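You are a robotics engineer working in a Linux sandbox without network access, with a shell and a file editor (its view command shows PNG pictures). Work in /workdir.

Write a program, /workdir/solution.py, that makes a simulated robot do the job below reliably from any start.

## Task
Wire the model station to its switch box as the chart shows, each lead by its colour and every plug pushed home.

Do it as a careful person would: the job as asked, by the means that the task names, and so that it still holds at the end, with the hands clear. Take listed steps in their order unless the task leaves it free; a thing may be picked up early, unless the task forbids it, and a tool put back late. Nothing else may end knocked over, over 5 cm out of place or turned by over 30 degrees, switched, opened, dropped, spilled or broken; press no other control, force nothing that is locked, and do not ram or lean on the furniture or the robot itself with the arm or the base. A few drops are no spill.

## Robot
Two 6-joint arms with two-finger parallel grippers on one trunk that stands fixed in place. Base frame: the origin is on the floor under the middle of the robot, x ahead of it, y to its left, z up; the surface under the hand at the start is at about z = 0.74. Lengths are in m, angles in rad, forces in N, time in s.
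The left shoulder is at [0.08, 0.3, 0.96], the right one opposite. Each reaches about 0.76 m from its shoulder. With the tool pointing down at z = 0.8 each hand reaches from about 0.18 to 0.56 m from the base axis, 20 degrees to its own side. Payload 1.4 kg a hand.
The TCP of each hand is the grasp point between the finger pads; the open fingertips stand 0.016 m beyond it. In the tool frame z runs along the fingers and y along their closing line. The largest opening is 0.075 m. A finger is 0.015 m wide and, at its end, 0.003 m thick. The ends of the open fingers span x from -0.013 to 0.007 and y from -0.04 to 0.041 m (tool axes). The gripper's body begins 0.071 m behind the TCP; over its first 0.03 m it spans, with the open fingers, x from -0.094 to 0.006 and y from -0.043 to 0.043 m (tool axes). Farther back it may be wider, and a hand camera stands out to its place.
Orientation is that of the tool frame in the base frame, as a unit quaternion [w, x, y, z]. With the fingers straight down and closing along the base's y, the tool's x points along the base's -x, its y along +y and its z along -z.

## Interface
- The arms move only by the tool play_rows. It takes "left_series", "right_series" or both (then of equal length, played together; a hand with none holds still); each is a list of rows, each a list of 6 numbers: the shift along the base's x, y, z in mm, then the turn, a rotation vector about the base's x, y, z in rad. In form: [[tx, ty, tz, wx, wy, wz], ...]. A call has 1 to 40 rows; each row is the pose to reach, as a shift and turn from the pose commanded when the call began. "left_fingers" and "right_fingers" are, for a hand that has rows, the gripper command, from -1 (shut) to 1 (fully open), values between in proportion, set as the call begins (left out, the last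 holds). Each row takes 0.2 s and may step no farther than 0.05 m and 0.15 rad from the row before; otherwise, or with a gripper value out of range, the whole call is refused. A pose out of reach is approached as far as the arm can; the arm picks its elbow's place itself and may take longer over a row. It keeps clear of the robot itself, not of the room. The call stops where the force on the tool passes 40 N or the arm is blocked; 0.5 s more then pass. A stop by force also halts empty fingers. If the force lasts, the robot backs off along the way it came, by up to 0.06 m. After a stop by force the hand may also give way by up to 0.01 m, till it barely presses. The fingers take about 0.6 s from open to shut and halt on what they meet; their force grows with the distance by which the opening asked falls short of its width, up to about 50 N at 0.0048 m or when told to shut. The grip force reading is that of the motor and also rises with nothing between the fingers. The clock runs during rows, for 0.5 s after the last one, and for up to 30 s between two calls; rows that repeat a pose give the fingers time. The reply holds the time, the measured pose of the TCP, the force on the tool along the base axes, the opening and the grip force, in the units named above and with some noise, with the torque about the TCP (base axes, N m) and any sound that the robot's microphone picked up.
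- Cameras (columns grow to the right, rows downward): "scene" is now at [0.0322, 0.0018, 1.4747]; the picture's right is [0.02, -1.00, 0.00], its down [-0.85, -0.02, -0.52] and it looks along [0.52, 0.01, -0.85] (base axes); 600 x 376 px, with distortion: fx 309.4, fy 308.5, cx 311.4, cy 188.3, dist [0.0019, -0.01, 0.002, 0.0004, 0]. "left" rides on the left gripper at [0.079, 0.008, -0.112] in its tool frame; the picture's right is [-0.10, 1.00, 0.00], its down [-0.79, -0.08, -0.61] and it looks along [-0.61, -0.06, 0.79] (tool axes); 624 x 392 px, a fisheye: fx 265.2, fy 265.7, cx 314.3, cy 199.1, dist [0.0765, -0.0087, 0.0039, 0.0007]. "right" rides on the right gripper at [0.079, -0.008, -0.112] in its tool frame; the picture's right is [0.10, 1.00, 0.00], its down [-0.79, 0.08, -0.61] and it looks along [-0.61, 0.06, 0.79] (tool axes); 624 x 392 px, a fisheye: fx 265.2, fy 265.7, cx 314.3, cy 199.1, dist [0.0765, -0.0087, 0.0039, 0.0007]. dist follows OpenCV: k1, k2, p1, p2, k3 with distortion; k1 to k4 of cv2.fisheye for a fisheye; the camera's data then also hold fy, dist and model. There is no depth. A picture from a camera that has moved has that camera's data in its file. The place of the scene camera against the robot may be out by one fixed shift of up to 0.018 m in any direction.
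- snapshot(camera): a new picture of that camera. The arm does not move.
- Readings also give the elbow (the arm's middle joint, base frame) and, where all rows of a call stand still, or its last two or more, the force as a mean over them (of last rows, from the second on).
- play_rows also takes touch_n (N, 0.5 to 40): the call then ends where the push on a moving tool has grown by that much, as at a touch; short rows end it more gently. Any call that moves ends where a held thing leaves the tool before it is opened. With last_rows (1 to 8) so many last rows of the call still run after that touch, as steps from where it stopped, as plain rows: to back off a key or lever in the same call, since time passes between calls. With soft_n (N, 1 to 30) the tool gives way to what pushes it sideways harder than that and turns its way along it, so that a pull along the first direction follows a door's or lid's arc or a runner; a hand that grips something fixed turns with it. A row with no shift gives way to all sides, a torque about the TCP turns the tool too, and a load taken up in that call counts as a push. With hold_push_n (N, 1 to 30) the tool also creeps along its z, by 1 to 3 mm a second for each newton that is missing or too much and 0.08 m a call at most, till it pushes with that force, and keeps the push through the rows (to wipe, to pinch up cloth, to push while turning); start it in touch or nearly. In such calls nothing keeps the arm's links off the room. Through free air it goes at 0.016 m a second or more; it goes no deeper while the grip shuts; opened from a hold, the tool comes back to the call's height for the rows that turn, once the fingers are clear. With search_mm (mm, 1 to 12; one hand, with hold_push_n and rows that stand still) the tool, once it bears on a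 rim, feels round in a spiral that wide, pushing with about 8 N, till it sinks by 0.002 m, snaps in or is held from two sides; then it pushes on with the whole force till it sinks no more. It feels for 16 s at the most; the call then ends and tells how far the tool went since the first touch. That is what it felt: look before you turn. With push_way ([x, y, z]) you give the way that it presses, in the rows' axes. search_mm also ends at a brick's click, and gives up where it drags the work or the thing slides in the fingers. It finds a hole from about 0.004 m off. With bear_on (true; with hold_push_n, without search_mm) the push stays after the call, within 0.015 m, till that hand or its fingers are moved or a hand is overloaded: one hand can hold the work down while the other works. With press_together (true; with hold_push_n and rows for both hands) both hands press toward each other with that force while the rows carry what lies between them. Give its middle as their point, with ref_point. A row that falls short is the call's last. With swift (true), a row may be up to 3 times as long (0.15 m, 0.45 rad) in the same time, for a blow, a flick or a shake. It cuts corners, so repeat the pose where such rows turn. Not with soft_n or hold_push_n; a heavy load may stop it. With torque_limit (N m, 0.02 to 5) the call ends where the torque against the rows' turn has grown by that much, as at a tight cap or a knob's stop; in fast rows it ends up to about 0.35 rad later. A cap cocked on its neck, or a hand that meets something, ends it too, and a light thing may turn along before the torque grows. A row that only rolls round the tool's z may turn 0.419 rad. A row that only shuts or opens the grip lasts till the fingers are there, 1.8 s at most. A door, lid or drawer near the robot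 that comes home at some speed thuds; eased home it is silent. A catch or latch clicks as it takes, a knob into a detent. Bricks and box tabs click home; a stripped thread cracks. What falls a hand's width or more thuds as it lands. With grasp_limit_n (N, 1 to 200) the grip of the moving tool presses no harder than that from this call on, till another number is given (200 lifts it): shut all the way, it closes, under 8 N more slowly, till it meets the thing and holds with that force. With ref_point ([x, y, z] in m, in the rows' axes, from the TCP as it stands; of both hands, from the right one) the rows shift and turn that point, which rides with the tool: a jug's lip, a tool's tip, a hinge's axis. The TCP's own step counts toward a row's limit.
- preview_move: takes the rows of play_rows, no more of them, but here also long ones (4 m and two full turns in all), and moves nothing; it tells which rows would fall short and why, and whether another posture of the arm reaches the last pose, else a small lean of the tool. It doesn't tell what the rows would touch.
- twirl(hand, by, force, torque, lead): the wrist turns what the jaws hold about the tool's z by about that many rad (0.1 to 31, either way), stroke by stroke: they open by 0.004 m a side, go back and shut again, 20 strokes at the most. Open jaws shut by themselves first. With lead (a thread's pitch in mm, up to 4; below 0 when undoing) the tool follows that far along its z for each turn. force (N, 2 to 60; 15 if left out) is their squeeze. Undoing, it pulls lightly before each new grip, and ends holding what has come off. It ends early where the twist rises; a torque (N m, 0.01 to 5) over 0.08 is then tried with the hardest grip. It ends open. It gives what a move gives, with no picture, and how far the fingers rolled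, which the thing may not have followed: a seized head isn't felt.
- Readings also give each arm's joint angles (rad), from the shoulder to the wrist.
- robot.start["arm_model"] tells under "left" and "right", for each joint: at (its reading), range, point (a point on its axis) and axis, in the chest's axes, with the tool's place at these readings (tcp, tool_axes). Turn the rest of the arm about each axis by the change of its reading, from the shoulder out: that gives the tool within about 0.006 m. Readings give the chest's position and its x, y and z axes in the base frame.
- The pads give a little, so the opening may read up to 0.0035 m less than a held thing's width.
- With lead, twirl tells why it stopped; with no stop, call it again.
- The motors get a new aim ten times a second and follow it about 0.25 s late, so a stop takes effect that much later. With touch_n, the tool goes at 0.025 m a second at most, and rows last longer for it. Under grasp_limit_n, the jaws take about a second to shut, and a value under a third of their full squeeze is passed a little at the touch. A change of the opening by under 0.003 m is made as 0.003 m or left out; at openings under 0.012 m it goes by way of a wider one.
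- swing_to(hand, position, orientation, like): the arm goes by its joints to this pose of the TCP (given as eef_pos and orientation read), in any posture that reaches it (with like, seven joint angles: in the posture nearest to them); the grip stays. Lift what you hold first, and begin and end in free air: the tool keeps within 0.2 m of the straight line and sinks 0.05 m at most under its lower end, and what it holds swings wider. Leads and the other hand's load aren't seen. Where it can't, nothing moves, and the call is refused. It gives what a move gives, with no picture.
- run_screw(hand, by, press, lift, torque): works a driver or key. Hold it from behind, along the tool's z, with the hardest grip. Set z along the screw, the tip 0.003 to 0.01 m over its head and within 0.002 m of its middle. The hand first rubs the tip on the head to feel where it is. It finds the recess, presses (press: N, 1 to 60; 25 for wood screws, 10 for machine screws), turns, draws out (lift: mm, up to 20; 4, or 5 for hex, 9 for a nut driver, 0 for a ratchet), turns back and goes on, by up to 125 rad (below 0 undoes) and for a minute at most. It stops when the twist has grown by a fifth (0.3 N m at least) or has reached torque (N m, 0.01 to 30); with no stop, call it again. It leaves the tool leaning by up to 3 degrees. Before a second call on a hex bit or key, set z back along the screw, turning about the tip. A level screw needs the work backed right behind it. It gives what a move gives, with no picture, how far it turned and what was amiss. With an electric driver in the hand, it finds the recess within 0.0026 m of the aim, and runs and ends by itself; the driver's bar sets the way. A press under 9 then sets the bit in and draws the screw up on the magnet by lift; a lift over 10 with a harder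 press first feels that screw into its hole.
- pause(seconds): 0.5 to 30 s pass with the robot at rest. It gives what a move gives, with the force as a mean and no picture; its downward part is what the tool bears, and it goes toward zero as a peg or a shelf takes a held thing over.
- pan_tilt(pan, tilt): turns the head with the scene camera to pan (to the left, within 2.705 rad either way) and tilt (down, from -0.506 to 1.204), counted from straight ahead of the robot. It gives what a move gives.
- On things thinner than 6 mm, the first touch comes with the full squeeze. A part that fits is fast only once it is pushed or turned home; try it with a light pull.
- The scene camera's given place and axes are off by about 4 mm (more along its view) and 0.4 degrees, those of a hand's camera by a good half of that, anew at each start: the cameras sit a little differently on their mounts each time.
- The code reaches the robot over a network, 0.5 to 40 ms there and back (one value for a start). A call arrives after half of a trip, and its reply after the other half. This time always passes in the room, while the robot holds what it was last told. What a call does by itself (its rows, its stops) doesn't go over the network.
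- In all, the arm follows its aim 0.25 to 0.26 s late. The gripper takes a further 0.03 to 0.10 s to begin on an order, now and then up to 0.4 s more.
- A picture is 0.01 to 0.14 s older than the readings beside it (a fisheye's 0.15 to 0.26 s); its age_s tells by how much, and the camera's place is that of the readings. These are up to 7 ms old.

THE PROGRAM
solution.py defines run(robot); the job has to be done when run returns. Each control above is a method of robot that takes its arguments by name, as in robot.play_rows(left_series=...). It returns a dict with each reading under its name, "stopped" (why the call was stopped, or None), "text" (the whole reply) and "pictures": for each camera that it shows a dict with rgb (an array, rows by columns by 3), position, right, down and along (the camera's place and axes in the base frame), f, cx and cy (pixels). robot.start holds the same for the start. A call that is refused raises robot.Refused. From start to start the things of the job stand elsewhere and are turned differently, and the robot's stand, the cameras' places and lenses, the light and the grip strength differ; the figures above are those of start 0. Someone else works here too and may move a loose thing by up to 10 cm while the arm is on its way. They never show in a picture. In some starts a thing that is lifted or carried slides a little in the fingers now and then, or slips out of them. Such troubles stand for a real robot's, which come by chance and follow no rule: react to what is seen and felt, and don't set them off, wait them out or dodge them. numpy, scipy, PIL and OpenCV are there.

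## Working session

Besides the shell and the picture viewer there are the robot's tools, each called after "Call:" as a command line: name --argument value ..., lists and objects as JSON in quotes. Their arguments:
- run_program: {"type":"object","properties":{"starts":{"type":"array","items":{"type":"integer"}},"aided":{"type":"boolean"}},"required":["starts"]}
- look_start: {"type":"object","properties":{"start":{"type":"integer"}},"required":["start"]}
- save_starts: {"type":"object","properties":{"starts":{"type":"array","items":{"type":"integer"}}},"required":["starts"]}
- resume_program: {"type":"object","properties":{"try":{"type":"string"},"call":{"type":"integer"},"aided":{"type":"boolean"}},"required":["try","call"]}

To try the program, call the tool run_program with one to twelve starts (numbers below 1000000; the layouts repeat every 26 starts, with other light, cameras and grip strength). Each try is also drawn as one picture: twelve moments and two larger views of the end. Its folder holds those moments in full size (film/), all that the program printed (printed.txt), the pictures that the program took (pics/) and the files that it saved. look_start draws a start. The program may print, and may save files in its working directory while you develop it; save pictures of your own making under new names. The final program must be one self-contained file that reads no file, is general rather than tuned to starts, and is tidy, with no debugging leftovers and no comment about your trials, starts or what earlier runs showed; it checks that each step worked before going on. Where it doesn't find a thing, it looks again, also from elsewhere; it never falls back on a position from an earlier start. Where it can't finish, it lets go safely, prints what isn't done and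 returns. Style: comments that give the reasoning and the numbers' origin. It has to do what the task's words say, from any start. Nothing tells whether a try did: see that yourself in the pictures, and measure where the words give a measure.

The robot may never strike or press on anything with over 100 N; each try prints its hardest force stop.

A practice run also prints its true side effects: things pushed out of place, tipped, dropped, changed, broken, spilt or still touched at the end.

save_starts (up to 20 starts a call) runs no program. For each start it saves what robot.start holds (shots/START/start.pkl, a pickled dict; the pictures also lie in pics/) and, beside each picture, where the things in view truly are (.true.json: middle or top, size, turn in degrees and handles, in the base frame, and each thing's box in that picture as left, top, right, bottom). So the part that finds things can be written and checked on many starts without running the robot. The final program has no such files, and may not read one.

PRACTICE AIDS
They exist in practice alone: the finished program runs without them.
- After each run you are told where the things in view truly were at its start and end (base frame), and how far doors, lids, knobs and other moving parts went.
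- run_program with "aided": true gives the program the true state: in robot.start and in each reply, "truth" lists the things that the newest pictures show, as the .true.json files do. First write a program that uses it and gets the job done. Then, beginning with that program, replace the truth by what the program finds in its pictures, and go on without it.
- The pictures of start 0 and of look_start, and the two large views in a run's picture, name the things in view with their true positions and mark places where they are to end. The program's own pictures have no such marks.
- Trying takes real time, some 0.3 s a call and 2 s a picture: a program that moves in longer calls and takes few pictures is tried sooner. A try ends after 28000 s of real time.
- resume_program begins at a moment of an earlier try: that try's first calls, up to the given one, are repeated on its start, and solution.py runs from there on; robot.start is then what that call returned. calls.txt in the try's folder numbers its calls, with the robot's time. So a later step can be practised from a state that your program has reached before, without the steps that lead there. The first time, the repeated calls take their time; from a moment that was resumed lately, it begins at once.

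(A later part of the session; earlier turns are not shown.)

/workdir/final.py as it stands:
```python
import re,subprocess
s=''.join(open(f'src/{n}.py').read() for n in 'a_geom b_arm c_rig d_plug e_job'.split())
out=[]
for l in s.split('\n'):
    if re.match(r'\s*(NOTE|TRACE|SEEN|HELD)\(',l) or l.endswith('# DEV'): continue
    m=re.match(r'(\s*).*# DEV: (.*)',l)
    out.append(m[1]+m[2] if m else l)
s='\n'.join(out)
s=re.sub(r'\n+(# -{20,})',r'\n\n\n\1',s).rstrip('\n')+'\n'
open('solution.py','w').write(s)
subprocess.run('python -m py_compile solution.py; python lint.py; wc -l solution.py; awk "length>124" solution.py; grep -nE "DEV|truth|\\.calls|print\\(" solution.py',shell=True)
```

View /workdir/v/a.png

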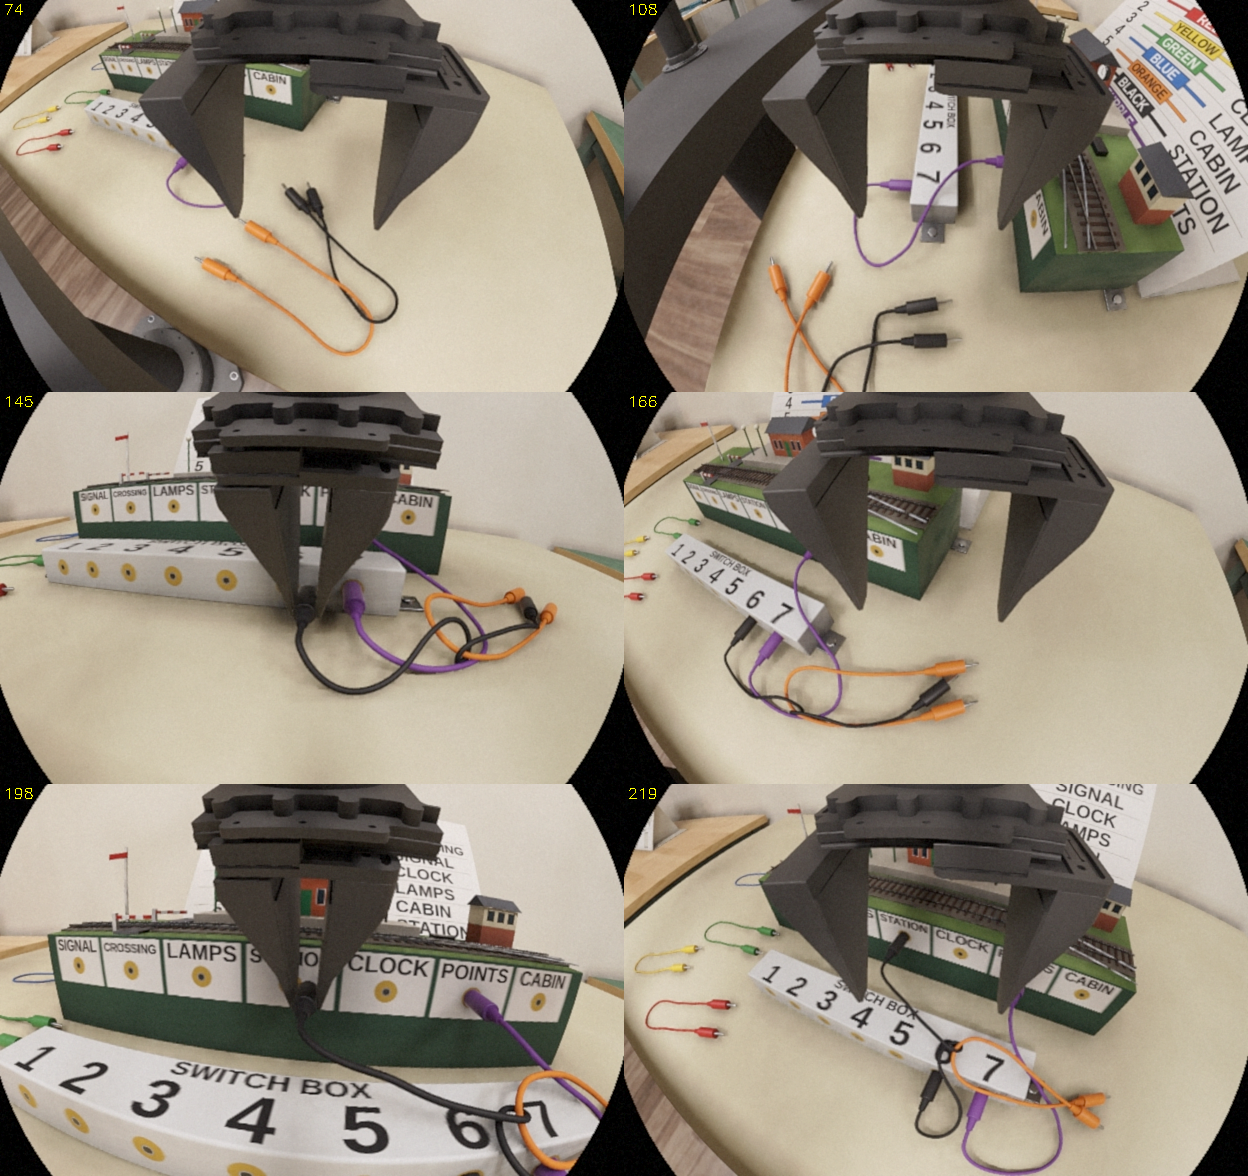

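```bash
cd /workdir && cp -r src src_v10 && python final.py && cp solution.py final_v10.py && wc -l solution.py && awk 'length>120' solution.py | wc -l && python -m pyflakes solution.py; diff final_v9.py final_v10.py
```

```text
unused last in play
unused p0 in play
unused p in fingers
unused R in fingers
unused points in fingers
unused local in distance
unused reach in track
unused station in learn
unused box in learn
unused contrast in plug_score
unused shows in plug_score
unused pin in press
unused extra in choose_grip
unused turn in hoist
unused R in let_go
unused ways in let_go
unused view in inspect
never used: []
2023 solution.py
1897:        print(f"{describe(place)}: {setback}" if place else setback)
2019:        print("Not done: " + "; ".join(missing) if missing else "All plugs are home.")
2023 solution.py
0
1000,1001c1000,1003
< # Where a plug can be held: place ahead of its nose, and radius there. Pin and tail serve to draw it out of a heap.
< PARTS = {"body": (-BODY / 2, RADIUS), "pin": (0.009, 0.002), "tail": (-BODY - CONE - 0.004, 0.002)}
---
> # Where a plug can be held: place ahead of its nose, radius there, and cost. All but the body serve only to draw it
> # out of a heap or a corner.
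> PARTS = {"body": (-BODY / 2, RADIUS, 0), "pin": (0.009, 0.002, 0.5), "tail": (-BODY - CONE - 0.004, 0.002, 0.5),
>          "cord": (-BODY - CONE - 0.035, 0.002, 1.3)}
1028c1030
<         if part == "tail":  # tilted pads reach less far ahead, and the bare cord is too thin to be felt
---
>         if part == "tail":  # tilted pads reach less far ahead, and should still catch the cone
1046c1048
< def crowding(view, plug, part, margin):
---
> def crowding(view, colour, plug, part, margin):
1048c1050,1056
<     along, radius = PARTS[part]
---
>     (along, radius, _), side = PARTS[part], unit(np.cross(UP, plug.axis))
>     line = plug.at(along + np.linspace(-0.014 if part == "body" else -0.009, 0.007, 9))[:, None]
>     if part == "cord":
>         line = line - (RADIUS - radius) * UP
>         between = line + np.linspace(-margin, margin, 17)[:, None] * side
>         if view.sample(view.maps[colour], between).max(1).mean() < 0.8:
>             return np.inf  # the cord has curved away, or does not show
1050,1051c1058
<     points = (plug.at(along + np.linspace(-0.014 if part == "body" else -0.009, 0.007, 9))[:, None]
<               + np.r_[across, -across][:, None] * unit(np.cross(UP, plug.axis)))
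---
>     points = line + np.r_[across, -across][:, None] * side
1334c1341
<                     plug.crowding = {(part, margin): crowding(view, plug, part, margin)
---
>                     plug.crowding = {(part, margin): crowding(view, colour, plug, part, margin)
1412c1419
<                             + (part != "body") * (0.5 + tilt / 20) - 0.3 * (arm.sign * plug.nose[1] > 0))
---
>                             + PARTS[part][2] + (part != "body") * tilt / 20 - 0.3 * (arm.sign * plug.nose[1] > 0))
1589c1596
<     def hoist(self, grip, colour, socket, twin):
---
>     def hoist(self, grip, colour, twin, end, end_axes):
1592,1593c1599,1600
<         The twin comes down on its pin and tips over toward the hand. It ends with its middle 39 mm from that spot, and
<         with 0.7 of the heading that points away from the socket.
---
>         The hand then sinks to the pose end, before the box. The twin comes down on its pin and tips over toward it.
>         It ends with its middle 39 mm from that spot, and with 0.7 of the heading that points away from the socket.
1595c1602
<         arm, home = grip.arm, socket.target
---
>         arm, home = grip.arm, self.home(colour, 0)
1599c1606
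<             p = spot + [0.045, 0, 0.34 - RADIUS + higher]
---
>             p = spot + [-0.045 if grip.reversed else 0.045, 0, 0.34 - RADIUS + higher]
1626c1633
<         end, turn = socket.pose(-0.026, 0, 0.07)[0], rotv(socket.R @ R.T)
---
>         turn = rotv(end_axes @ R.T)
1637,1639c1644,1646
<         # The 12 mm body reads 10.8 mm in the soft pads; its tail or a cord reads far less, a cord beside it more.
<         least, most = (0.0097, 0.0122) if grip.part == "body" else (0.001, 0.0122)
<         if not least < grip.arm.gap < most:
---
>         # In the soft pads the 12 mm body reads 10.8 mm, and more with a cord beside it. The bare cord reads nothing,
>         # so only the next look tells whether it came along.
>         if not {"body": 0.0097, "pin": 0.001}.get(grip.part, -1) < grip.arm.gap < 0.0122:
1697c1704
<         if arm.shut and arm.gap > 0.001:
---
>         if arm.shut:
1863c1870
<                         twin = self.hoist(grip, colour, socket, twin)
---
>                         twin = self.hoist(grip, colour, twin, *socket.pose(-0.026, 0, 0.07))
1869c1876
<                         grip.part = "tail"  # it has slid in the fingers, but may still be carried to a good place
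---
>                         grip.part = "pin"  # it has slid in the fingers, but may still be carried to a good place
1872a1880,1885
>             elif arm.gap < 0.001:  # should the plug stay where it is, another grip will be tried
>                 self.failures.append((plug.middle, grip))
>             elif self.setbacks[colour, 0] and any(np.linalg.norm(twin.middle - plug.middle) < 0.025 for twin in twins):
>                 # Plugs that have stayed together when one was moved are on a twisted cord.
>                 end = self.home(colour, 0).at(-0.06) + 0.07 * UP
>                 twins = [self.hoist(grip, colour, twins[0], end, tool_axes(0, grip.tilt))]
python3.13: No module named pyflakes
```

Call:
run_program --starts '[207,185,203,202,182,183,184,186,187,189,191,193]'

```text
start 207: the program ran to its end; ended at 1235 s after 921 calls; force stops 0; side effects: none; picture: runs/028_start207/film.png
truly, at the start (base frame, m): red lead middle [0.296, 0.239, 0.743]; red plug middle [0.288, 0.15, 0.746], turned 177.0 degrees; red plug middle [0.328, 0.15, 0.746], turned 79.0 degrees; yellow lead middle [0.336, 0.312, 0.743]; yellow plug middle [0.289, 0.232, 0.746], turned -17.0 degrees; yellow plug middle [0.327, 0.22, 0.746], turned 9.0 degrees; green lead middle [0.431, 0.307, 0.743]; green plug middle [0.436, 0.215, 0.746], turned -171.0 degrees; green plug middle [0.474, 0.226, 0.746], turned -171.0 degrees; blue lead middle [0.65, 0.269, 0.743]; blue plug middle [0.625, 0.181, 0.746], turned 1.0 degrees; blue plug middle [0.665, 0.178, 0.746], turned 25.0 degrees; orange lead middle [0.323, -0.306, 0.744]; orange plug middle [0.292, -0.233, 0.746], turned 32.0 degrees; orange plug middle [0.327, -0.212, 0.746], turned 35.0 degrees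; black lead middle [0.32, -0.425, 0.743]
truly, at the end (base frame, m): red lead middle [0.348, 0.104, 0.776]; red plug middle [0.359, 0.076, 0.758], turned 92.0 degrees; red plug middle [0.464, 0.074, 0.798], turned 92.0 degrees; yellow lead middle [0.337, 0.104, 0.776]; yellow plug middle [0.359, 0.034, 0.758], turned 93.0 degrees; yellow plug middle [0.464, 0.136, 0.798], turned -115.0 degrees; green lead middle [0.376, -0.026, 0.777]; green plug middle [0.359, -0.008, 0.758], turned 91.0 degrees; green plug middle [0.464, -0.112, 0.798], turned 113.0 degrees; blue lead middle [0.336, -0.009, 0.774]; blue plug middle [0.359, -0.05, 0.758], turned -91.0 degrees; blue plug middle [0.464, 0.012, 0.798], turned -91.0 degrees; orange lead middle [0.345, -0.181, 0.77]; orange plug middle [0.464, -0.236, 0.798], turned -89.0 degrees; orange plug middle [0.359, -0.092, 0.758], turned 80.0 degrees; black lead middle [0.36, -0.122, 0.769]
All plugs are home.

start 185: the program ran to its end; ended at 1412 s after 1043 calls; force stops 1, the hardest at 40 N; side effects: none; picture: runs/028_start185/film.png
truly, at the start (base frame, m): red lead middle [0.272, 0.216, 0.743]; red plug middle [0.29, 0.125, 0.746], turned -162.0 degrees; red plug middle [0.326, 0.141, 0.746], turned 30.0 degrees; yellow lead middle [0.309, 0.374, 0.743]; yellow plug middle [0.331, 0.284, 0.746], turned 30.0 degrees; yellow plug middle [0.367, 0.301, 0.746], turned -173.0 degrees; green lead middle [0.423, 0.266, 0.743]; green plug middle [0.414, 0.175, 0.746], turned 180.0 degrees; green plug middle [0.453, 0.179, 0.746], turned -180.0 degrees; blue lead middle [0.567, 0.356, 0.743]; blue plug middle [0.574, 0.264, 0.746], turned 20.0 degrees; blue plug middle [0.612, 0.275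, 0.746], turned 45.0 degrees; orange lead middle [0.295, -0.363, 0.743]; orange plug middle [0.271, -0.275, 0.746], turned 4.0 degrees; orange plug middle [0.311, -0.272, 0.746], turned 2.0 degrees; black lead middle [0.333, -0.365, 0.743]
truly, at the end (base frame, m): red lead middle [0.347, 0.107, 0.766]; red plug middle [0.359, 0.076, 0.758], turned -93.0 degrees; red plug middle [0.464, 0.074, 0.798], turned 96.0 degrees; yellow lead middle [0.34, 0.111, 0.768]; yellow plug middle [0.359, 0.034, 0.758], turned 98.0 degrees; yellow plug middle [0.464, 0.136, 0.798], turned 141.0 degrees; green lead middle [0.375, -0.027, 0.776]; green plug middle [0.359, -0.008, 0.758], turned -93.0 degrees; green plug middle [0.464, -0.112, 0.798], turned 83.0 degrees; blue lead middle [0.343, 0.013, 0.765]; blue plug middle [0.359, -0.05, 0.758], turned 92.0 degrees; blue plug middle [0.464, 0.012, 0.798], turned -99.0 degrees; orange lead middle [0.351, -0.169, 0.765]; orange plug middle [0.359, -0.092, 0.758], turned -90.0 degrees; orange plug middle [0.464, -0.236, 0.798], turned -84.0 degrees; black lead middle [0.395, -0.127, 0.786]
orange plug in switch box socket 5: the arm was stopped
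All plugs are home.

start 203: the program ran to its end; ended at 1455 s after 1102 calls; force stops 0; side effects: none; picture: runs/028_start203/film.png
truly, at the start (base frame, m): red lead middle [0.43, 0.482, 0.743]; red plug middle [0.369, 0.412, 0.746], turned 148.0 degrees; red plug middle [0.404, 0.393, 0.746], turned 152.0 degrees; yellow lead middle [0.489, 0.489, 0.743]; yellow plug middle [0.461, 0.402, 0.746], turned -15.0 degrees; yellow plug middle [0.5, 0.396, 0.746], turned 17.0 degrees; green lead middle [0.456, 0.396, 0.743]; green plug middle [0.42, 0.311, 0.746], turned 11.0 degrees; green plug middle [0.459, 0.304, 0.746], turned 158.0 degrees; blue lead middle [0.624, 0.515, 0.743]; blue plug middle [0.685, 0.446, 0.746], turned 57.0 degrees; orange lead middle [0.419, -0.193, 0.743]; orange plug middle [0.399, -0.104, 0.746], turned 10.0 degrees; orange plug middle [0.439, -0.103, 0.746], turned 5.0 degrees; black lead middle [0.49, -0.259, 0.743]; black plug middle [0.449, -0.177, 0.746], turned -168.0 degrees
truly, at the end (base frame, m): red lead middle [0.47, 0.259, 0.773]; red plug middle [0.459, 0.226, 0.758], turned 89.0 degrees; red plug middle [0.564, 0.224, 0.798], turned -88.0 degrees; yellow lead middle [0.45, 0.252, 0.768]; yellow plug middle [0.564, 0.286, 0.798], turned -90.0 degrees; yellow plug middle [0.459, 0.184, 0.758], turned 89.0 degrees; green lead middle [0.463, 0.105, 0.771]; green plug middle [0.564, 0.038, 0.798], turned 90.0 degrees; green plug middle [0.459, 0.142, 0.758], turned 89.0 degrees; blue lead middle [0.441, 0.159, 0.764]; blue plug middle [0.459, 0.1, 0.758], turned 91.0 degrees; blue plug middle [0.564, 0.162, 0.798], turned -89.0 degrees; orange lead middle [0.445, -0.035, 0.766];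 orange plug middle [0.459, 0.058, 0.758], turned -87.0 degrees; orange plug middle [0.564, -0.086, 0.798], turned 89.0 degrees; black lead middle [0.462, 0.026, 0.77]
All plugs are home.

start 202: the program ran to its end; ended at 2286 s after 1502 calls; force stops 0; side effects: none; picture: runs/028_start202/film.png
truly, at the start (base frame, m): red lead middle [0.371, 0.228, 0.743]; red plug middle [0.335, 0.156, 0.746], turned 137.0 degrees; red plug middle [0.368, 0.134, 0.746], turned 22.0 degrees; yellow lead middle [0.41, 0.372, 0.743]; yellow plug middle [0.393, 0.277, 0.746], turned 6.0 degrees; yellow plug middle [0.432, 0.286, 0.746], turned 179.0 degrees; green lead middle [0.464, 0.374, 0.745]; green plug middle [0.476, 0.285, 0.746], turned -163.0 degrees; green plug middle [0.514, 0.295, 0.746], turned -161.0 degrees; blue lead middle [0.682, 0.359, 0.743]; blue plug middle [0.643, 0.275, 0.746], turned -9.0 degrees; blue plug middle [0.681, 0.266, 0.746], turned 15.0 degrees; orange lead middle [0.291, -0.411, 0.743]; orange plug middle [0.292, -0.319, 0.746], turned -5.0 degrees; orange plug middle [0.331, -0.328, 0.746], turned -4.0 degrees; black lead middle [0.36, -0.306, 0.743]
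truly, at the end (base frame, m): red lead middle [0.392, 0.1, 0.765]; red plug middle [0.409, 0.076, 0.758], turned 91.0 degrees; red plug middle [0.514, 0.074, 0.798], turned -98.0 degrees; yellow lead middle [0.433, 0.059, 0.791]; yellow plug middle [0.409, 0.034, 0.758], turned 91.0 degrees; yellow plug middle [0.514, 0.136, 0.798], turned 92.0 degrees; green lead middle [0.429, -0.025, 0.782]; green plug middle [0.409, -0.008, 0.758], turned 90.0 degrees; green plug middle [0.514, -0.112, 0.798], turned 90.0 degrees; blue lead middle [0.391, 0.004, 0.775]; blue plug middle [0.514, 0.012, 0.798], turned 91.0 degrees; blue plug middle [0.409, -0.05, 0.758], turned 94.0 degrees; orange lead middle [0.396, -0.183, 0.767]; orange plug middle [0.409, -0.092, 0.758], turned -70.0 degrees; orange plug middle [0.514, -0.236, 0.798], turned 88.0 degrees; black lead middle [0.409, -0.122, 0.771]
black plug in switch box socket 6: the plug is not where it was
black plug in switch box socket 6: the plug is not where it was
black plug in switch box socket 6: the plug is not where it was
black plug in switch box socket 6: the plug is not where it was
black plug in switch box socket 6: the plug is not where it was
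black plug in switch box socket 6: the plug is not where it was
black plug in switch box socket 6: no free plug in sight
blue plug in switch box socket 4: the plug has slid in the fingers
blue plug in switch box socket 4: the cord is caught
black plug in switch box socket 6: the fingers do not hold the plug by its body (0.0232 m)
black plug in switch box socket 6: the plug is not where it was
black plug in switch box socket 6: the plug is not where it was
black plug in switch box socket 6: the plug is not where it was
black plug in switch box socket 6: the plug is not where it was
black plug in switch box socket 6: the cord is caught
black plug in switch box socket 6: the plug is not where it was
black plug in switch box socket 6: the cord is caught
black plug in switch box socket 6: the cord is caught
black plug in switch box socket 6: the plug is not where it was
black plug in switch box socket 6: the plug is not where it was
black plug in switch box socket 6: the plug is not where it was
black plug in switch box socket 6: the plug is not where it was
black plug in switch box socket 6: the plug is not where it was
black plug in switch box socket 6: the plug is not where it was
black plug in switch box socket 6: the plug is not where it was
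All plugs are home.

start 182: the program ran to its end; ended at 1150 s after 880 calls; force stops 2, the hardest at 40 N; side effects: none; picture: runs/028_start182/film.png
truly, at the start (base frame, m): red lead middle [0.363, 0.259, 0.746]; red plug middle [0.353, 0.167, 0.746], turned 11.0 degrees; red plug middle [0.392, 0.174, 0.746], turned 11.0 degrees; yellow lead middle [0.341, 0.337, 0.743]; yellow plug middle [0.376, 0.252, 0.746], turned 36.0 degrees; yellow plug middle [0.408, 0.274, 0.746], turned -153.0 degrees; green lead middle [0.514, 0.352, 0.743]; green plug middle [0.474, 0.268, 0.746], turned 160.0 degrees; green plug middle [0.513, 0.26, 0.746], turned 161.0 degrees; blue lead middle [0.614, 0.391, 0.743]; blue plug middle [0.585, 0.304, 0.746], turned -2.0 degrees; blue plug middle [0.625, 0.3, 0.746], turned 23.0 degrees; orange lead middle [0.29, -0.355, 0.743]; orange plug middle [0.29, -0.263, 0.746], turned 161.0 degrees; orange plug middle [0.329, -0.272, 0.746], turned -8.0 degrees; black lead middle [0.309, -0.266, 0.745]
truly, at the end (base frame, m): red lead middle [0.399, 0.158, 0.764]; red plug middle [0.409, 0.126, 0.758], turned 90.0 degrees; red plug middle [0.514, 0.124, 0.798], turned 91.0 degrees; yellow lead middle [0.388, 0.145, 0.795]; yellow plug middle [0.409, 0.084, 0.758], turned 92.0 degrees; yellow plug middle [0.514, 0.186, 0.798], turned 102.0 degrees; green lead middle [0.421, 0.022, 0.781]; green plug middle [0.409, 0.042, 0.758], turned -91.0 degrees; green plug middle [0.514, -0.062, 0.798], turned -90.0 degrees; blue lead middle [0.388, 0.055, 0.768]; blue plug middle [0.409, 0.0, 0.758], turned 91.0 degrees; blue plug middle [0.514, 0.062, 0.798], turned -88.0 degrees; orange lead middle [0.395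, -0.135, 0.767]; orange plug middle [0.409, -0.042, 0.758], turned 80.0 degrees; orange plug middle [0.514, -0.186, 0.798], turned 94.0 degrees; black lead middle [0.409, -0.073, 0.77]
green plug in station socket CLOCK: the arm was stopped
All plugs are home.

start 183: the program ran to its end; ended at 1168 s after 906 calls; force stops 2, the hardest at 40 N; side effects: none; picture: runs/028_start183/film.png
truly, at the start (base frame, m): red lead middle [0.259, 0.331, 0.742]; red plug middle [0.289, 0.244, 0.746], turned -149.0 degrees; red plug middle [0.323, 0.265, 0.746], turned -149.0 degrees; yellow lead middle [0.411, 0.31, 0.743]; yellow plug middle [0.411, 0.218, 0.746], turned 17.0 degrees; yellow plug middle [0.45, 0.226, 0.746], turned 174.0 degrees; green lead middle [0.474, 0.424, 0.743]; green plug middle [0.481, 0.333, 0.746], turned -170.0 degrees; green plug middle [0.519, 0.344, 0.746], turned -170.0 degrees; blue lead middle [0.637, 0.368, 0.743]; blue plug middle [0.572, 0.302, 0.746], turned -28.0 degrees; blue plug middle [0.606, 0.281, 0.746], turned -4.0 degrees; orange lead middle [0.329, -0.447, 0.743]; orange plug middle [0.346, -0.357, 0.746], turned -15.0 degrees; orange plug middle [0.383, -0.373, 0.746], turned -14.0 degrees; black lead middle [0.351, -0.337, 0.743]
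truly, at the end (base frame, m): red lead middle [0.405, 0.162, 0.764]; red plug middle [0.409, 0.126, 0.758], turned -91.0 degrees; red plug middle [0.514, 0.124, 0.798], turned -151.0 degrees; yellow lead middle [0.391, 0.162, 0.766]; yellow plug middle [0.409, 0.084, 0.758], turned 92.0 degrees; yellow plug middle [0.514, 0.186, 0.798], turned -104.0 degrees; green lead middle [0.425, 0.022, 0.777]; green plug middle [0.409, 0.042, 0.758], turned -94.0 degrees; green plug middle [0.514, -0.062, 0.798], turned 95.0 degrees; blue lead middle [0.39, 0.059, 0.765]; blue plug middle [0.409, 0.0, 0.758], turned -91.0 degrees; blue plug middle [0.514, 0.062, 0.798], turned -89.0 degrees; orange lead middle [0.395, -0.134, 0.765]; orange plug middle [0.409, -0.042, 0.758], turned -88.0 degrees; orange plug middle [0.514, -0.186, 0.798], turned 90.0 degrees; black lead middle [0.414, -0.075, 0.77]
red plug in switch box socket 1: the arm was stopped
All plugs are home.

start 184: the program ran to its end; ended at 1359 s after 1006 calls; force stops 2, the hardest at 40 N; side effects: none; picture: runs/028_start184/film.png
truly, at the start (base frame, m): red lead middle [0.337, 0.412, 0.743]; red plug middle [0.302, 0.327, 0.746], turned 164.0 degrees; red plug middle [0.342, 0.32, 0.746], turned -4.0 degrees; yellow lead middle [0.438, 0.495, 0.743]; yellow plug middle [0.39, 0.417, 0.746], turned -14.0 degrees; yellow plug middle [0.427, 0.404, 0.746], turned 149.0 degrees; green lead middle [0.458, 0.414, 0.743]; green plug middle [0.421, 0.328, 0.746], turned 171.0 degrees; green plug middle [0.46, 0.325, 0.746], turned 171.0 degrees; blue lead middle [0.615, 0.492, 0.743]; orange lead middle [0.408, -0.193, 0.743]; orange plug middle [0.366, -0.111, 0.746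], turned 22.0 degrees; orange plug middle [0.405, -0.101, 0.746], turned 24.0 degrees; black lead middle [0.473, -0.207, 0.743]; black plug middle [0.478, -0.115, 0.746], turned 160.0 degrees; black plug middle [0.516, -0.126, 0.746], turned -11.0 degrees
truly, at the end (base frame, m): red lead middle [0.405, 0.262, 0.764]; red plug middle [0.409, 0.226, 0.758], turned 95.0 degrees; red plug middle [0.514, 0.224, 0.798], turned 93.0 degrees; yellow lead middle [0.392, 0.263, 0.762]; yellow plug middle [0.409, 0.184, 0.758], turned -92.0 degrees; yellow plug middle [0.514, 0.286, 0.798], turned -90.0 degrees; green lead middle [0.403, 0.074, 0.776]; green plug middle [0.409, 0.142, 0.758], turned -96.0 degrees; green plug middle [0.514, 0.038, 0.798], turned 91.0 degrees; blue lead middle [0.39, 0.158, 0.765]; blue plug middle [0.409, 0.1, 0.758], turned 89.0 degrees; blue plug middle [0.514, 0.162, 0.798], turned -86.0 degrees; orange lead middle [0.395, -0.035, 0.765]; orange plug middle [0.407, 0.058, 0.758], turned -107.0 degrees; orange plug middle [0.514, -0.086, 0.798], turned 89.0 degrees; black lead middle [0.415, 0.042, 0.766]
All plugs are home.

start 186: the program ran to its end; ended at 1129 s after 856 calls; force stops 2, the hardest at 40 N; side effects: none; picture: runs/028_start186/film.png
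truly, at the start (base frame, m): red lead middle [0.398, 0.241, 0.743]; red plug middle [0.345, 0.166, 0.746], turned 150.0 degrees; red plug middle [0.381, 0.15, 0.746], turned -15.0 degrees; yellow lead middle [0.319, 0.346, 0.743]; yellow plug middle [0.339, 0.255, 0.746], turned 29.0 degrees; yellow plug middle [0.373, 0.272, 0.746], turned -162.0 degrees; green lead middle [0.48, 0.35, 0.743]; green plug middle [0.476, 0.258, 0.746], turned -177.0 degrees; green plug middle [0.515, 0.265, 0.746], turned -176.0 degrees; blue lead middle [0.578, 0.38, 0.743]; blue plug middle [0.589, 0.289, 0.746], turned 23.0 degrees; blue plug middle [0.626, 0.302, 0.746], turned 47.0 degrees; orange lead middle [0.328, -0.325, 0.743]; orange plug middle [0.309, -0.235, 0.746], turned 7.0 degrees; orange plug middle [0.349, -0.235, 0.746], turned 7.0 degrees; black lead middle [0.435, -0.339, 0.743]
truly, at the end (base frame, m): red lead middle [0.396, 0.157, 0.774]; red plug middle [0.409, 0.126, 0.758], turned -99.0 degrees; red plug middle [0.514, 0.124, 0.798], turned 97.0 degrees; yellow lead middle [0.387, 0.154, 0.774]; yellow plug middle [0.409, 0.084, 0.758], turned -102.0 degrees; yellow plug middle [0.514, 0.186, 0.798], turned -121.0 degrees; green lead middle [0.427, 0.024, 0.778]; green plug middle [0.409, 0.042, 0.758], turned 93.0 degrees; green plug middle [0.514, -0.062, 0.798], turned 88.0 degrees; blue lead middle [0.392, 0.061, 0.765]; blue plug middle [0.409, 0.0, 0.758], turned 91.0 degrees; blue plug middle [0.514, 0.062, 0.798], turned 91.0 degrees; orange lead middle [0.395, -0.135, 0.767]; orange plug middle [0.409, -0.042, 0.758], turned -88.0 degrees; orange plug middle [0.514, -0.186, 0.798], turned 113.0 degrees; black lead middle [0.416, -0.075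, 0.77]
All plugs are home.

start 187: the program ran to its end; ended at 1228 s after 920 calls; force stops 0; side effects: none; picture: runs/028_start187/film.png
truly, at the start (base frame, m): red lead middle [0.271, 0.421, 0.743]; red plug middle [0.268, 0.329, 0.746], turned -175.0 degrees; red plug middle [0.308, 0.336, 0.746], turned 15.0 degrees; yellow lead middle [0.324, 0.351, 0.744]; yellow plug middle [0.303, 0.263, 0.746], turned -1.0 degrees; yellow plug middle [0.343, 0.261, 0.746], turned 154.0 degrees; green lead middle [0.411, 0.451, 0.743]; green plug middle [0.434, 0.362, 0.746], turned -160.0 degrees; green plug middle [0.469, 0.38, 0.746], turned -160.0 degrees; blue lead middle [0.563, 0.463, 0.743]; blue plug middle [0.548, 0.372, 0.746], turned 7.0 degrees; blue plug middle [0.588, 0.375, 0.746], turned 32.0 degrees; orange lead middle [0.261, -0.231, 0.743]; orange plug middle [0.266, -0.139, 0.746], turned -8.0 degrees; orange plug middle [0.304, -0.15, 0.746], turned -8.0 degrees; black lead middle [0.422, -0.35, 0.743]
truly, at the end (base frame, m): red lead middle [0.353, 0.212, 0.766]; red plug middle [0.359, 0.176, 0.758], turned -127.0 degrees; red plug middle [0.464, 0.174, 0.798], turned 90.0 degrees; yellow lead middle [0.347, 0.215, 0.78]; yellow plug middle [0.464, 0.236, 0.798], turned -89.0 degrees; yellow plug middle [0.359, 0.134, 0.758], turned -91.0 degrees; green lead middle [0.375, 0.073, 0.777]; green plug middle [0.359, 0.092, 0.758], turned -103.0 degrees; green plug middle [0.464, -0.012, 0.798], turned 71.0 degrees; blue lead middle [0.34, 0.109, 0.765]; blue plug middle [0.359, 0.05, 0.758], turned 95.0 degrees; blue plug middle [0.464, 0.112, 0.798], turned -90.0 degrees; orange lead middle [0.344, -0.082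, 0.775]; orange plug middle [0.464, -0.136, 0.798], turned 91.0 degrees; orange plug middle [0.359, 0.008, 0.758], turned 71.0 degrees; black lead middle [0.363, -0.024, 0.771]
All plugs are home.

start 189: the program ran to its end; ended at 1093 s after 851 calls; force stops 1, the hardest at 40 N; side effects: none; picture: runs/028_start189/film.png
truly, at the start (base frame, m): red lead middle [0.366, 0.429, 0.743]; red plug middle [0.313, 0.353, 0.746], turned 151.0 degrees; red plug middle [0.351, 0.338, 0.746], turned -16.0 degrees; yellow lead middle [0.299, 0.31, 0.745]; yellow plug middle [0.335, 0.228, 0.746], turned 31.0 degrees; yellow plug middle [0.369, 0.248, 0.746], turned -158.0 degrees; green lead middle [0.443, 0.41, 0.743]; green plug middle [0.478, 0.325, 0.746], turned -152.0 degrees; green plug middle [0.511, 0.348, 0.746], turned -151.0 degrees; blue lead middle [0.644, 0.388, 0.743]; orange lead middle [0.282, -0.281, 0.743]; orange plug middle [0.275, -0.189, 0.746], turned 0.0 degrees; orange plug middle [0.314, -0.195, 0.746], turned 0.0 degrees; black lead middle [0.435, -0.34, 0.743]; black plug middle [0.414, -0.25, 0.746], turned 176.0 degrees; black plug middle [0.454, -0.249, 0.746], turned 170.0 degrees
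truly, at the end (base frame, m): red lead middle [0.405, 0.166, 0.764]; red plug middle [0.409, 0.126, 0.758], turned 92.0 degrees; red plug middle [0.514, 0.124, 0.798], turned 89.0 degrees; yellow lead middle [0.388, 0.157, 0.77]; yellow plug middle [0.409, 0.084, 0.758], turned 90.0 degrees; yellow plug middle [0.514, 0.186, 0.798], turned 90.0 degrees; green lead middle [0.425, 0.022, 0.777]; green plug middle [0.409, 0.042, 0.758], turned 91.0 degrees; green plug middle [0.514, -0.062, 0.798], turned 92.0 degrees; blue lead middle [0.39, 0.058, 0.765]; blue plug middle [0.409, 0.0, 0.758], turned 91.0 degrees; blue plug middle [0.514, 0.062, 0.798], turned 91.0 degrees; orange lead middle [0.395, -0.135, 0.766]; orange plug middle [0.409, -0.042, 0.758], turned -67.0 degrees; orange plug middle [0.514, -0.186, 0.798], turned 91.0 degrees; black lead middle [0.412, -0.073, 0.77]
All plugs are home.

start 191: the program ran to its end; ended at 1453 s after 1086 calls; force stops 0; side effects: none; picture: runs/028_start191/film.png
truly, at the start (base frame, m): red lead middle [0.341, 0.455, 0.743]; red plug middle [0.286, 0.381, 0.746], turned 150.0 degrees; red plug middle [0.322, 0.364, 0.746], turned -18.0 degrees; yellow lead middle [0.278, 0.347, 0.743]; yellow plug middle [0.23, 0.268, 0.746], turned -15.0 degrees; yellow plug middle [0.268, 0.255, 0.746], turned 143.0 degrees; green lead middle [0.447, 0.328, 0.743]; green plug middle [0.408, 0.245, 0.746], turned 161.0 degrees; green plug middle [0.447, 0.236, 0.746], turned 161.0 degrees; blue lead middle [0.644, 0.406, 0.743]; blue plug middle [0.588, 0.332, 0.746], turned -20.0 degrees; blue plug middle [0.625, 0.315, 0.746], turned 4.0 degrees; orange lead middle [0.273, -0.296, 0.743];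 orange plug middle [0.265, -0.205, 0.746], turned 0.0 degrees; orange plug middle [0.305, -0.21, 0.746], turned 0.0 degrees; black lead middle [0.363, -0.423, 0.743]
truly, at the end (base frame, m): red lead middle [0.345, 0.155, 0.77]; red plug middle [0.359, 0.126, 0.758], turned -91.0 degrees; red plug middle [0.464, 0.124, 0.798], turned 91.0 degrees; yellow lead middle [0.342, 0.152, 0.78]; yellow plug middle [0.464, 0.186, 0.798], turned 89.0 degrees; yellow plug middle [0.359, 0.084, 0.758], turned 90.0 degrees; green lead middle [0.375, 0.022, 0.777]; green plug middle [0.359, 0.042, 0.758], turned 94.0 degrees; green plug middle [0.464, -0.062, 0.798], turned 95.0 degrees; blue lead middle [0.341, 0.059, 0.763]; blue plug middle [0.359, 0.0, 0.758], turned 90.0 degrees; blue plug middle [0.464, 0.062, 0.798], turned -89.0 degrees; orange lead middle [0.344, -0.131, 0.78]; orange plug middle [0.464, -0.186, 0.798], turned 90.0 degrees; orange plug middle [0.359, -0.042, 0.758], turned 79.0 degrees; black lead middle [0.362, -0.074, 0.77]
red plug in switch box socket 1: the fingers do not hold the plug by its pin (0.0 m)
All plugs are home.

start 193: the program ran to its end; ended at 1136 s after 880 calls; force stops 0; side effects: none; picture: runs/028_start193/film.png
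truly, at the start (base frame, m): red lead middle [0.382, 0.308, 0.743]; red plug middle [0.386, 0.216, 0.746], turned -171.0 degrees; red plug middle [0.424, 0.226, 0.746], turned 21.0 degrees; yellow lead middle [0.416, 0.441, 0.743]; yellow plug middle [0.405, 0.349, 0.746], turned 10.0 degrees; yellow plug middle [0.444, 0.353, 0.746], turned 167.0 degrees; green lead middle [0.504, 0.35, 0.743]; green plug middle [0.477, 0.262, 0.746], turned 169.0 degrees; green plug middle [0.517, 0.259, 0.746], turned 169.0 degrees; blue lead middle [0.626, 0.408, 0.743]; blue plug middle [0.563, 0.341, 0.746], turned -27.0 degrees; blue plug middle [0.597, 0.32, 0.746], turned -3.0 degrees; orange lead middle [0.291, -0.408, 0.743]; orange plug middle [0.315, -0.32, 0.746], turned -19.0 degrees; orange plug middle [0.351, -0.339, 0.746], turned -18.0 degrees; black lead middle [0.358, -0.316, 0.743]
truly, at the end (base frame, m): red lead middle [0.401, 0.158, 0.779]; red plug middle [0.409, 0.126, 0.758], turned 94.0 degrees; red plug middle [0.514, 0.124, 0.798], turned 104.0 degrees; yellow lead middle [0.388, 0.156, 0.772]; yellow plug middle [0.409, 0.084, 0.758], turned 97.0 degrees; yellow plug middle [0.514, 0.186, 0.798], turned 104.0 degrees; green lead middle [0.426, 0.023, 0.777]; green plug middle [0.409, 0.042, 0.758], turned -100.0 degrees; green plug middle [0.514, -0.062, 0.798], turned 94.0 degrees; blue lead middle [0.393, 0.063, 0.765]; blue plug middle [0.409, 0.0, 0.758], turned 92.0 degrees; blue plug middle [0.514, 0.062, 0.798], turned 95.0 degrees; orange lead middle [0.394, -0.135, 0.767]; orange plug middle [0.409, -0.042, 0.758], turned -16.0 degrees; orange plug middle [0.514, -0.186, 0.798], turned 73.0 degrees; black lead middle [0.412, -0.073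, 0.77]
All plugs are home.
```

```bash
cd /workdir && cat fv.py && cat fz.py && cat t112.py && ls runs/028_start184 && ls runs/028_start184/film
```

```text
# fv.py RUN t|last:N ...  : hand pictures of a final-build run at robot times
import sys,glob,re,cv2,numpy as np
from mont import mont
def snaps(run):
    t=[float(l.split()[1]) for l in open(f'runs/{run}/calls.txt') if 'snapshot' in l]
    f=sorted((x for x in glob.glob(f'runs/{run}/pics/*.png') if '/000_' not in x),key=lambda x:int(re.search(r'/(\d+)_[a-z]+\.png',x)[1]))
    return np.array(t),f
def im(f):
    a=cv2.imread(f); a=(255*(a/255)**.8).astype(np.uint8)
    return cv2.resize(a[::-1,::-1] if 'scene' not in f else a,(624,392))
if __name__=='__main__':
    t,f=snaps(sys.argv[1]); print(len(t),len(f))
    ks=[]
    for a in sys.argv[2:]:
        if a.startswith('last:'): ks+=list(range(len(f)-int(a[5:]),len(f)))
        elif '-' in a: lo,hi=map(float,a.split('-')); ks+=list(np.where((t>=lo)&(t<=hi))[0])
        else: ks.append(int(np.abs(t-float(a)).argmin()))
    n=len(ks); cols,s=(2,1) if n<5 else (3,.8) if n<13 else (5,.5)
    mont([im(f[k]) for k in ks],'v/a.png',cols,s,labels=[int(t[k]) for k in ks])
# fz.py RUN x y z times... : zoom on a point
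import json
from fv import *
exec(open('src/a_geom.py').read())
t,f=snaps(sys.argv[1]); P=np.array(sys.argv[2:5],float); ims=[];labs=[]
ks=[]
for a in sys.argv[5:]:
    ks+=list(range(len(f)-int(a[5:]),len(f))) if a.startswith('last') else [int(np.abs(t-float(a)).argmin())]
for k in ks:
    a=cv2.imread(f[k]); d=json.load(open(f[k][:-3]+'json')); d['rgb']=a
    u,v=View(d).project(P)
    c=cv2.getRectSubPix(a,(130,100),(float(np.clip(u,0,620)),float(np.clip(v,0,390))))[::-1,::-1]
    ims.append(cv2.resize((255*(c/255)**.7).astype(np.uint8),None,fx=3,fy=3,interpolation=cv2.INTER_CUBIC)); labs.append(int(t[k]))
mont(ims,'v/b.png',4,1,labels=labs)
# insertion durations from calls.txt + pics json
from fv import *
import json
for d in sorted(glob.glob(f'runs/{sys.argv[1]}_start*')):
    run=d.split('/')[1]; t,f=snaps(run)
    L=[l.split() for l in open(d+'/calls.txt')]; idx=[i for i,l in enumerate(L) if l[3]=='snapshot']
    P=[np.array(json.load(open(x[:-3]+'json'))['position']) for x in f]
    out=[]
    for k in range(2,min(len(idx),len(P))-1):
        if idx[k-1]-idx[k-2]==6 and idx[k]-idx[k-1]==6:
            n=idx[k+1]-idx[k]
            out.append(str(n)+(f'@{int(t[k])}' if n>45 else ''))
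    print(run,' '.join(out))
calls.txt
film
film.png
pics
printed.txt
solution.py
00_0s.png
01_49s.png
02_94s.png
03_157s.png
04_218s.png
05_340s.png
06_472s.png
07_686s.png
08_803s.png
09_991s.png
10_1158s.png
11_1359s.png
```

View /workdir/runs/028_start184/film.png

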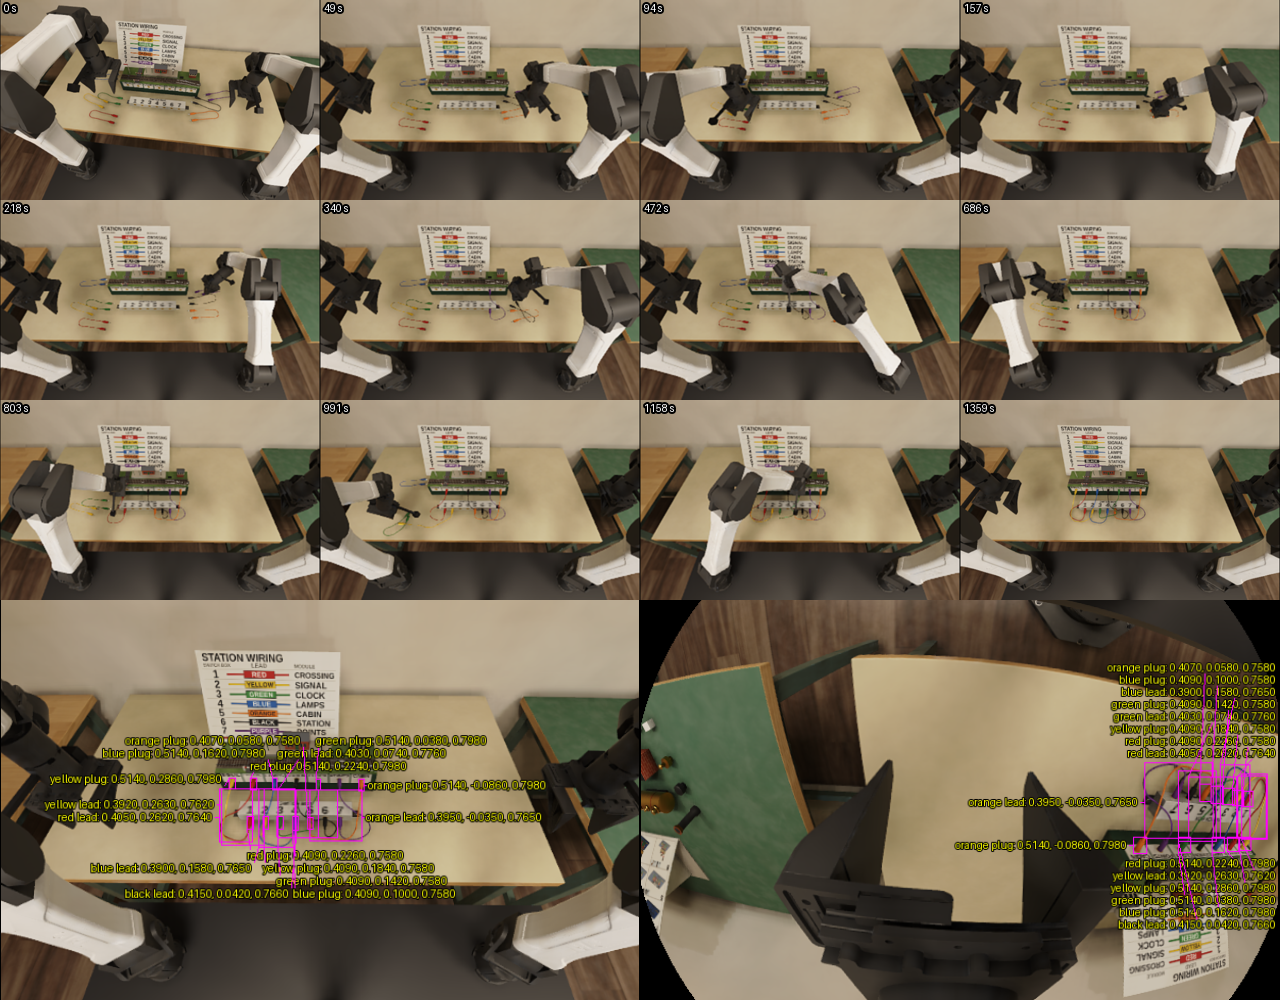

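View /workdir/runs/028_start202/film.png

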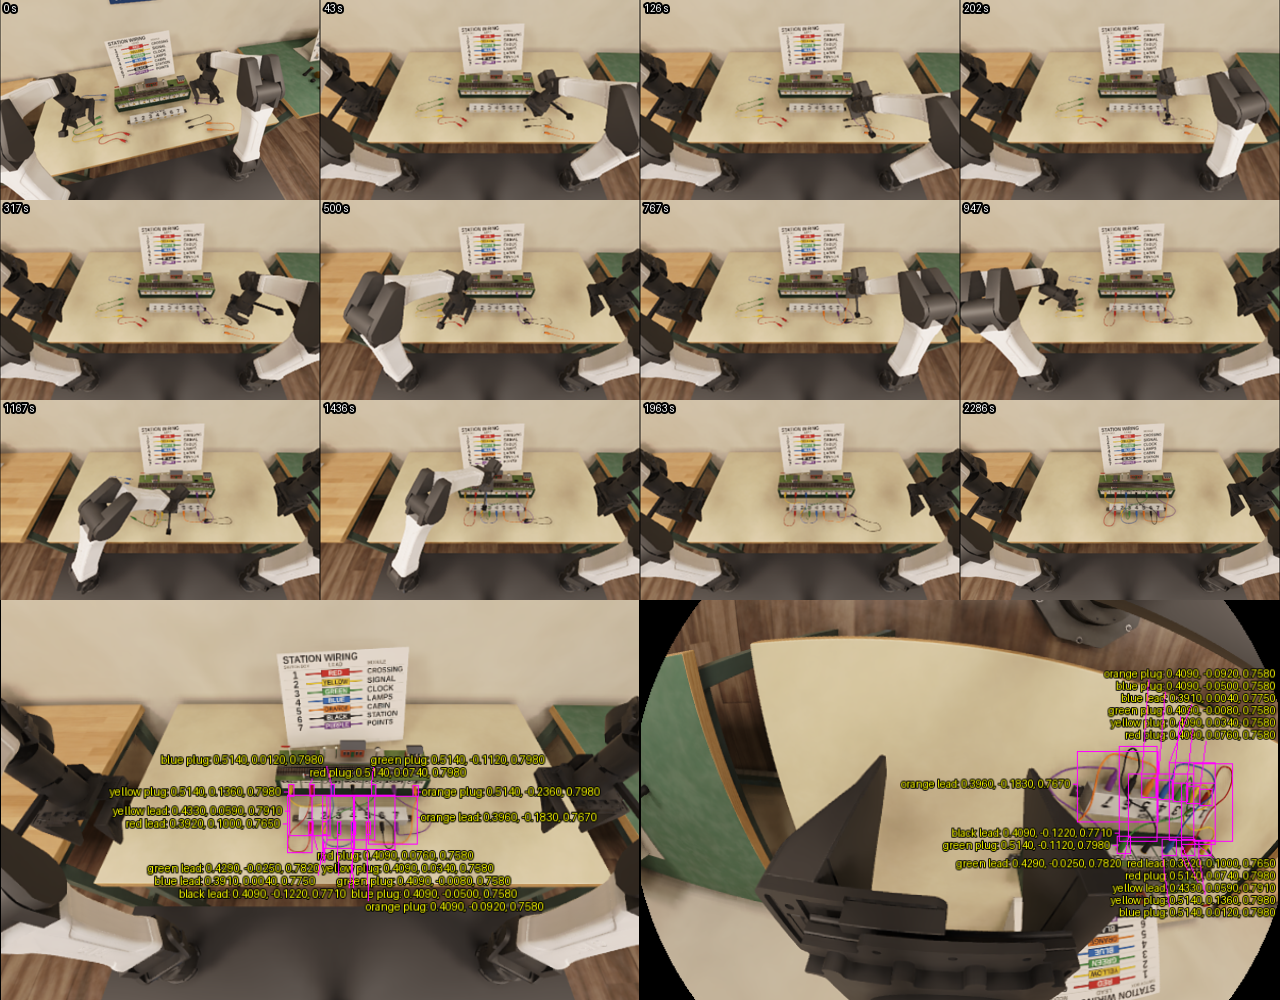

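```bash
cd /workdir && python fv.py 028_start184 last:12 && python fz.py 028_start184 0.415 0.058 0.758 last:16
```

```text
141 141
```

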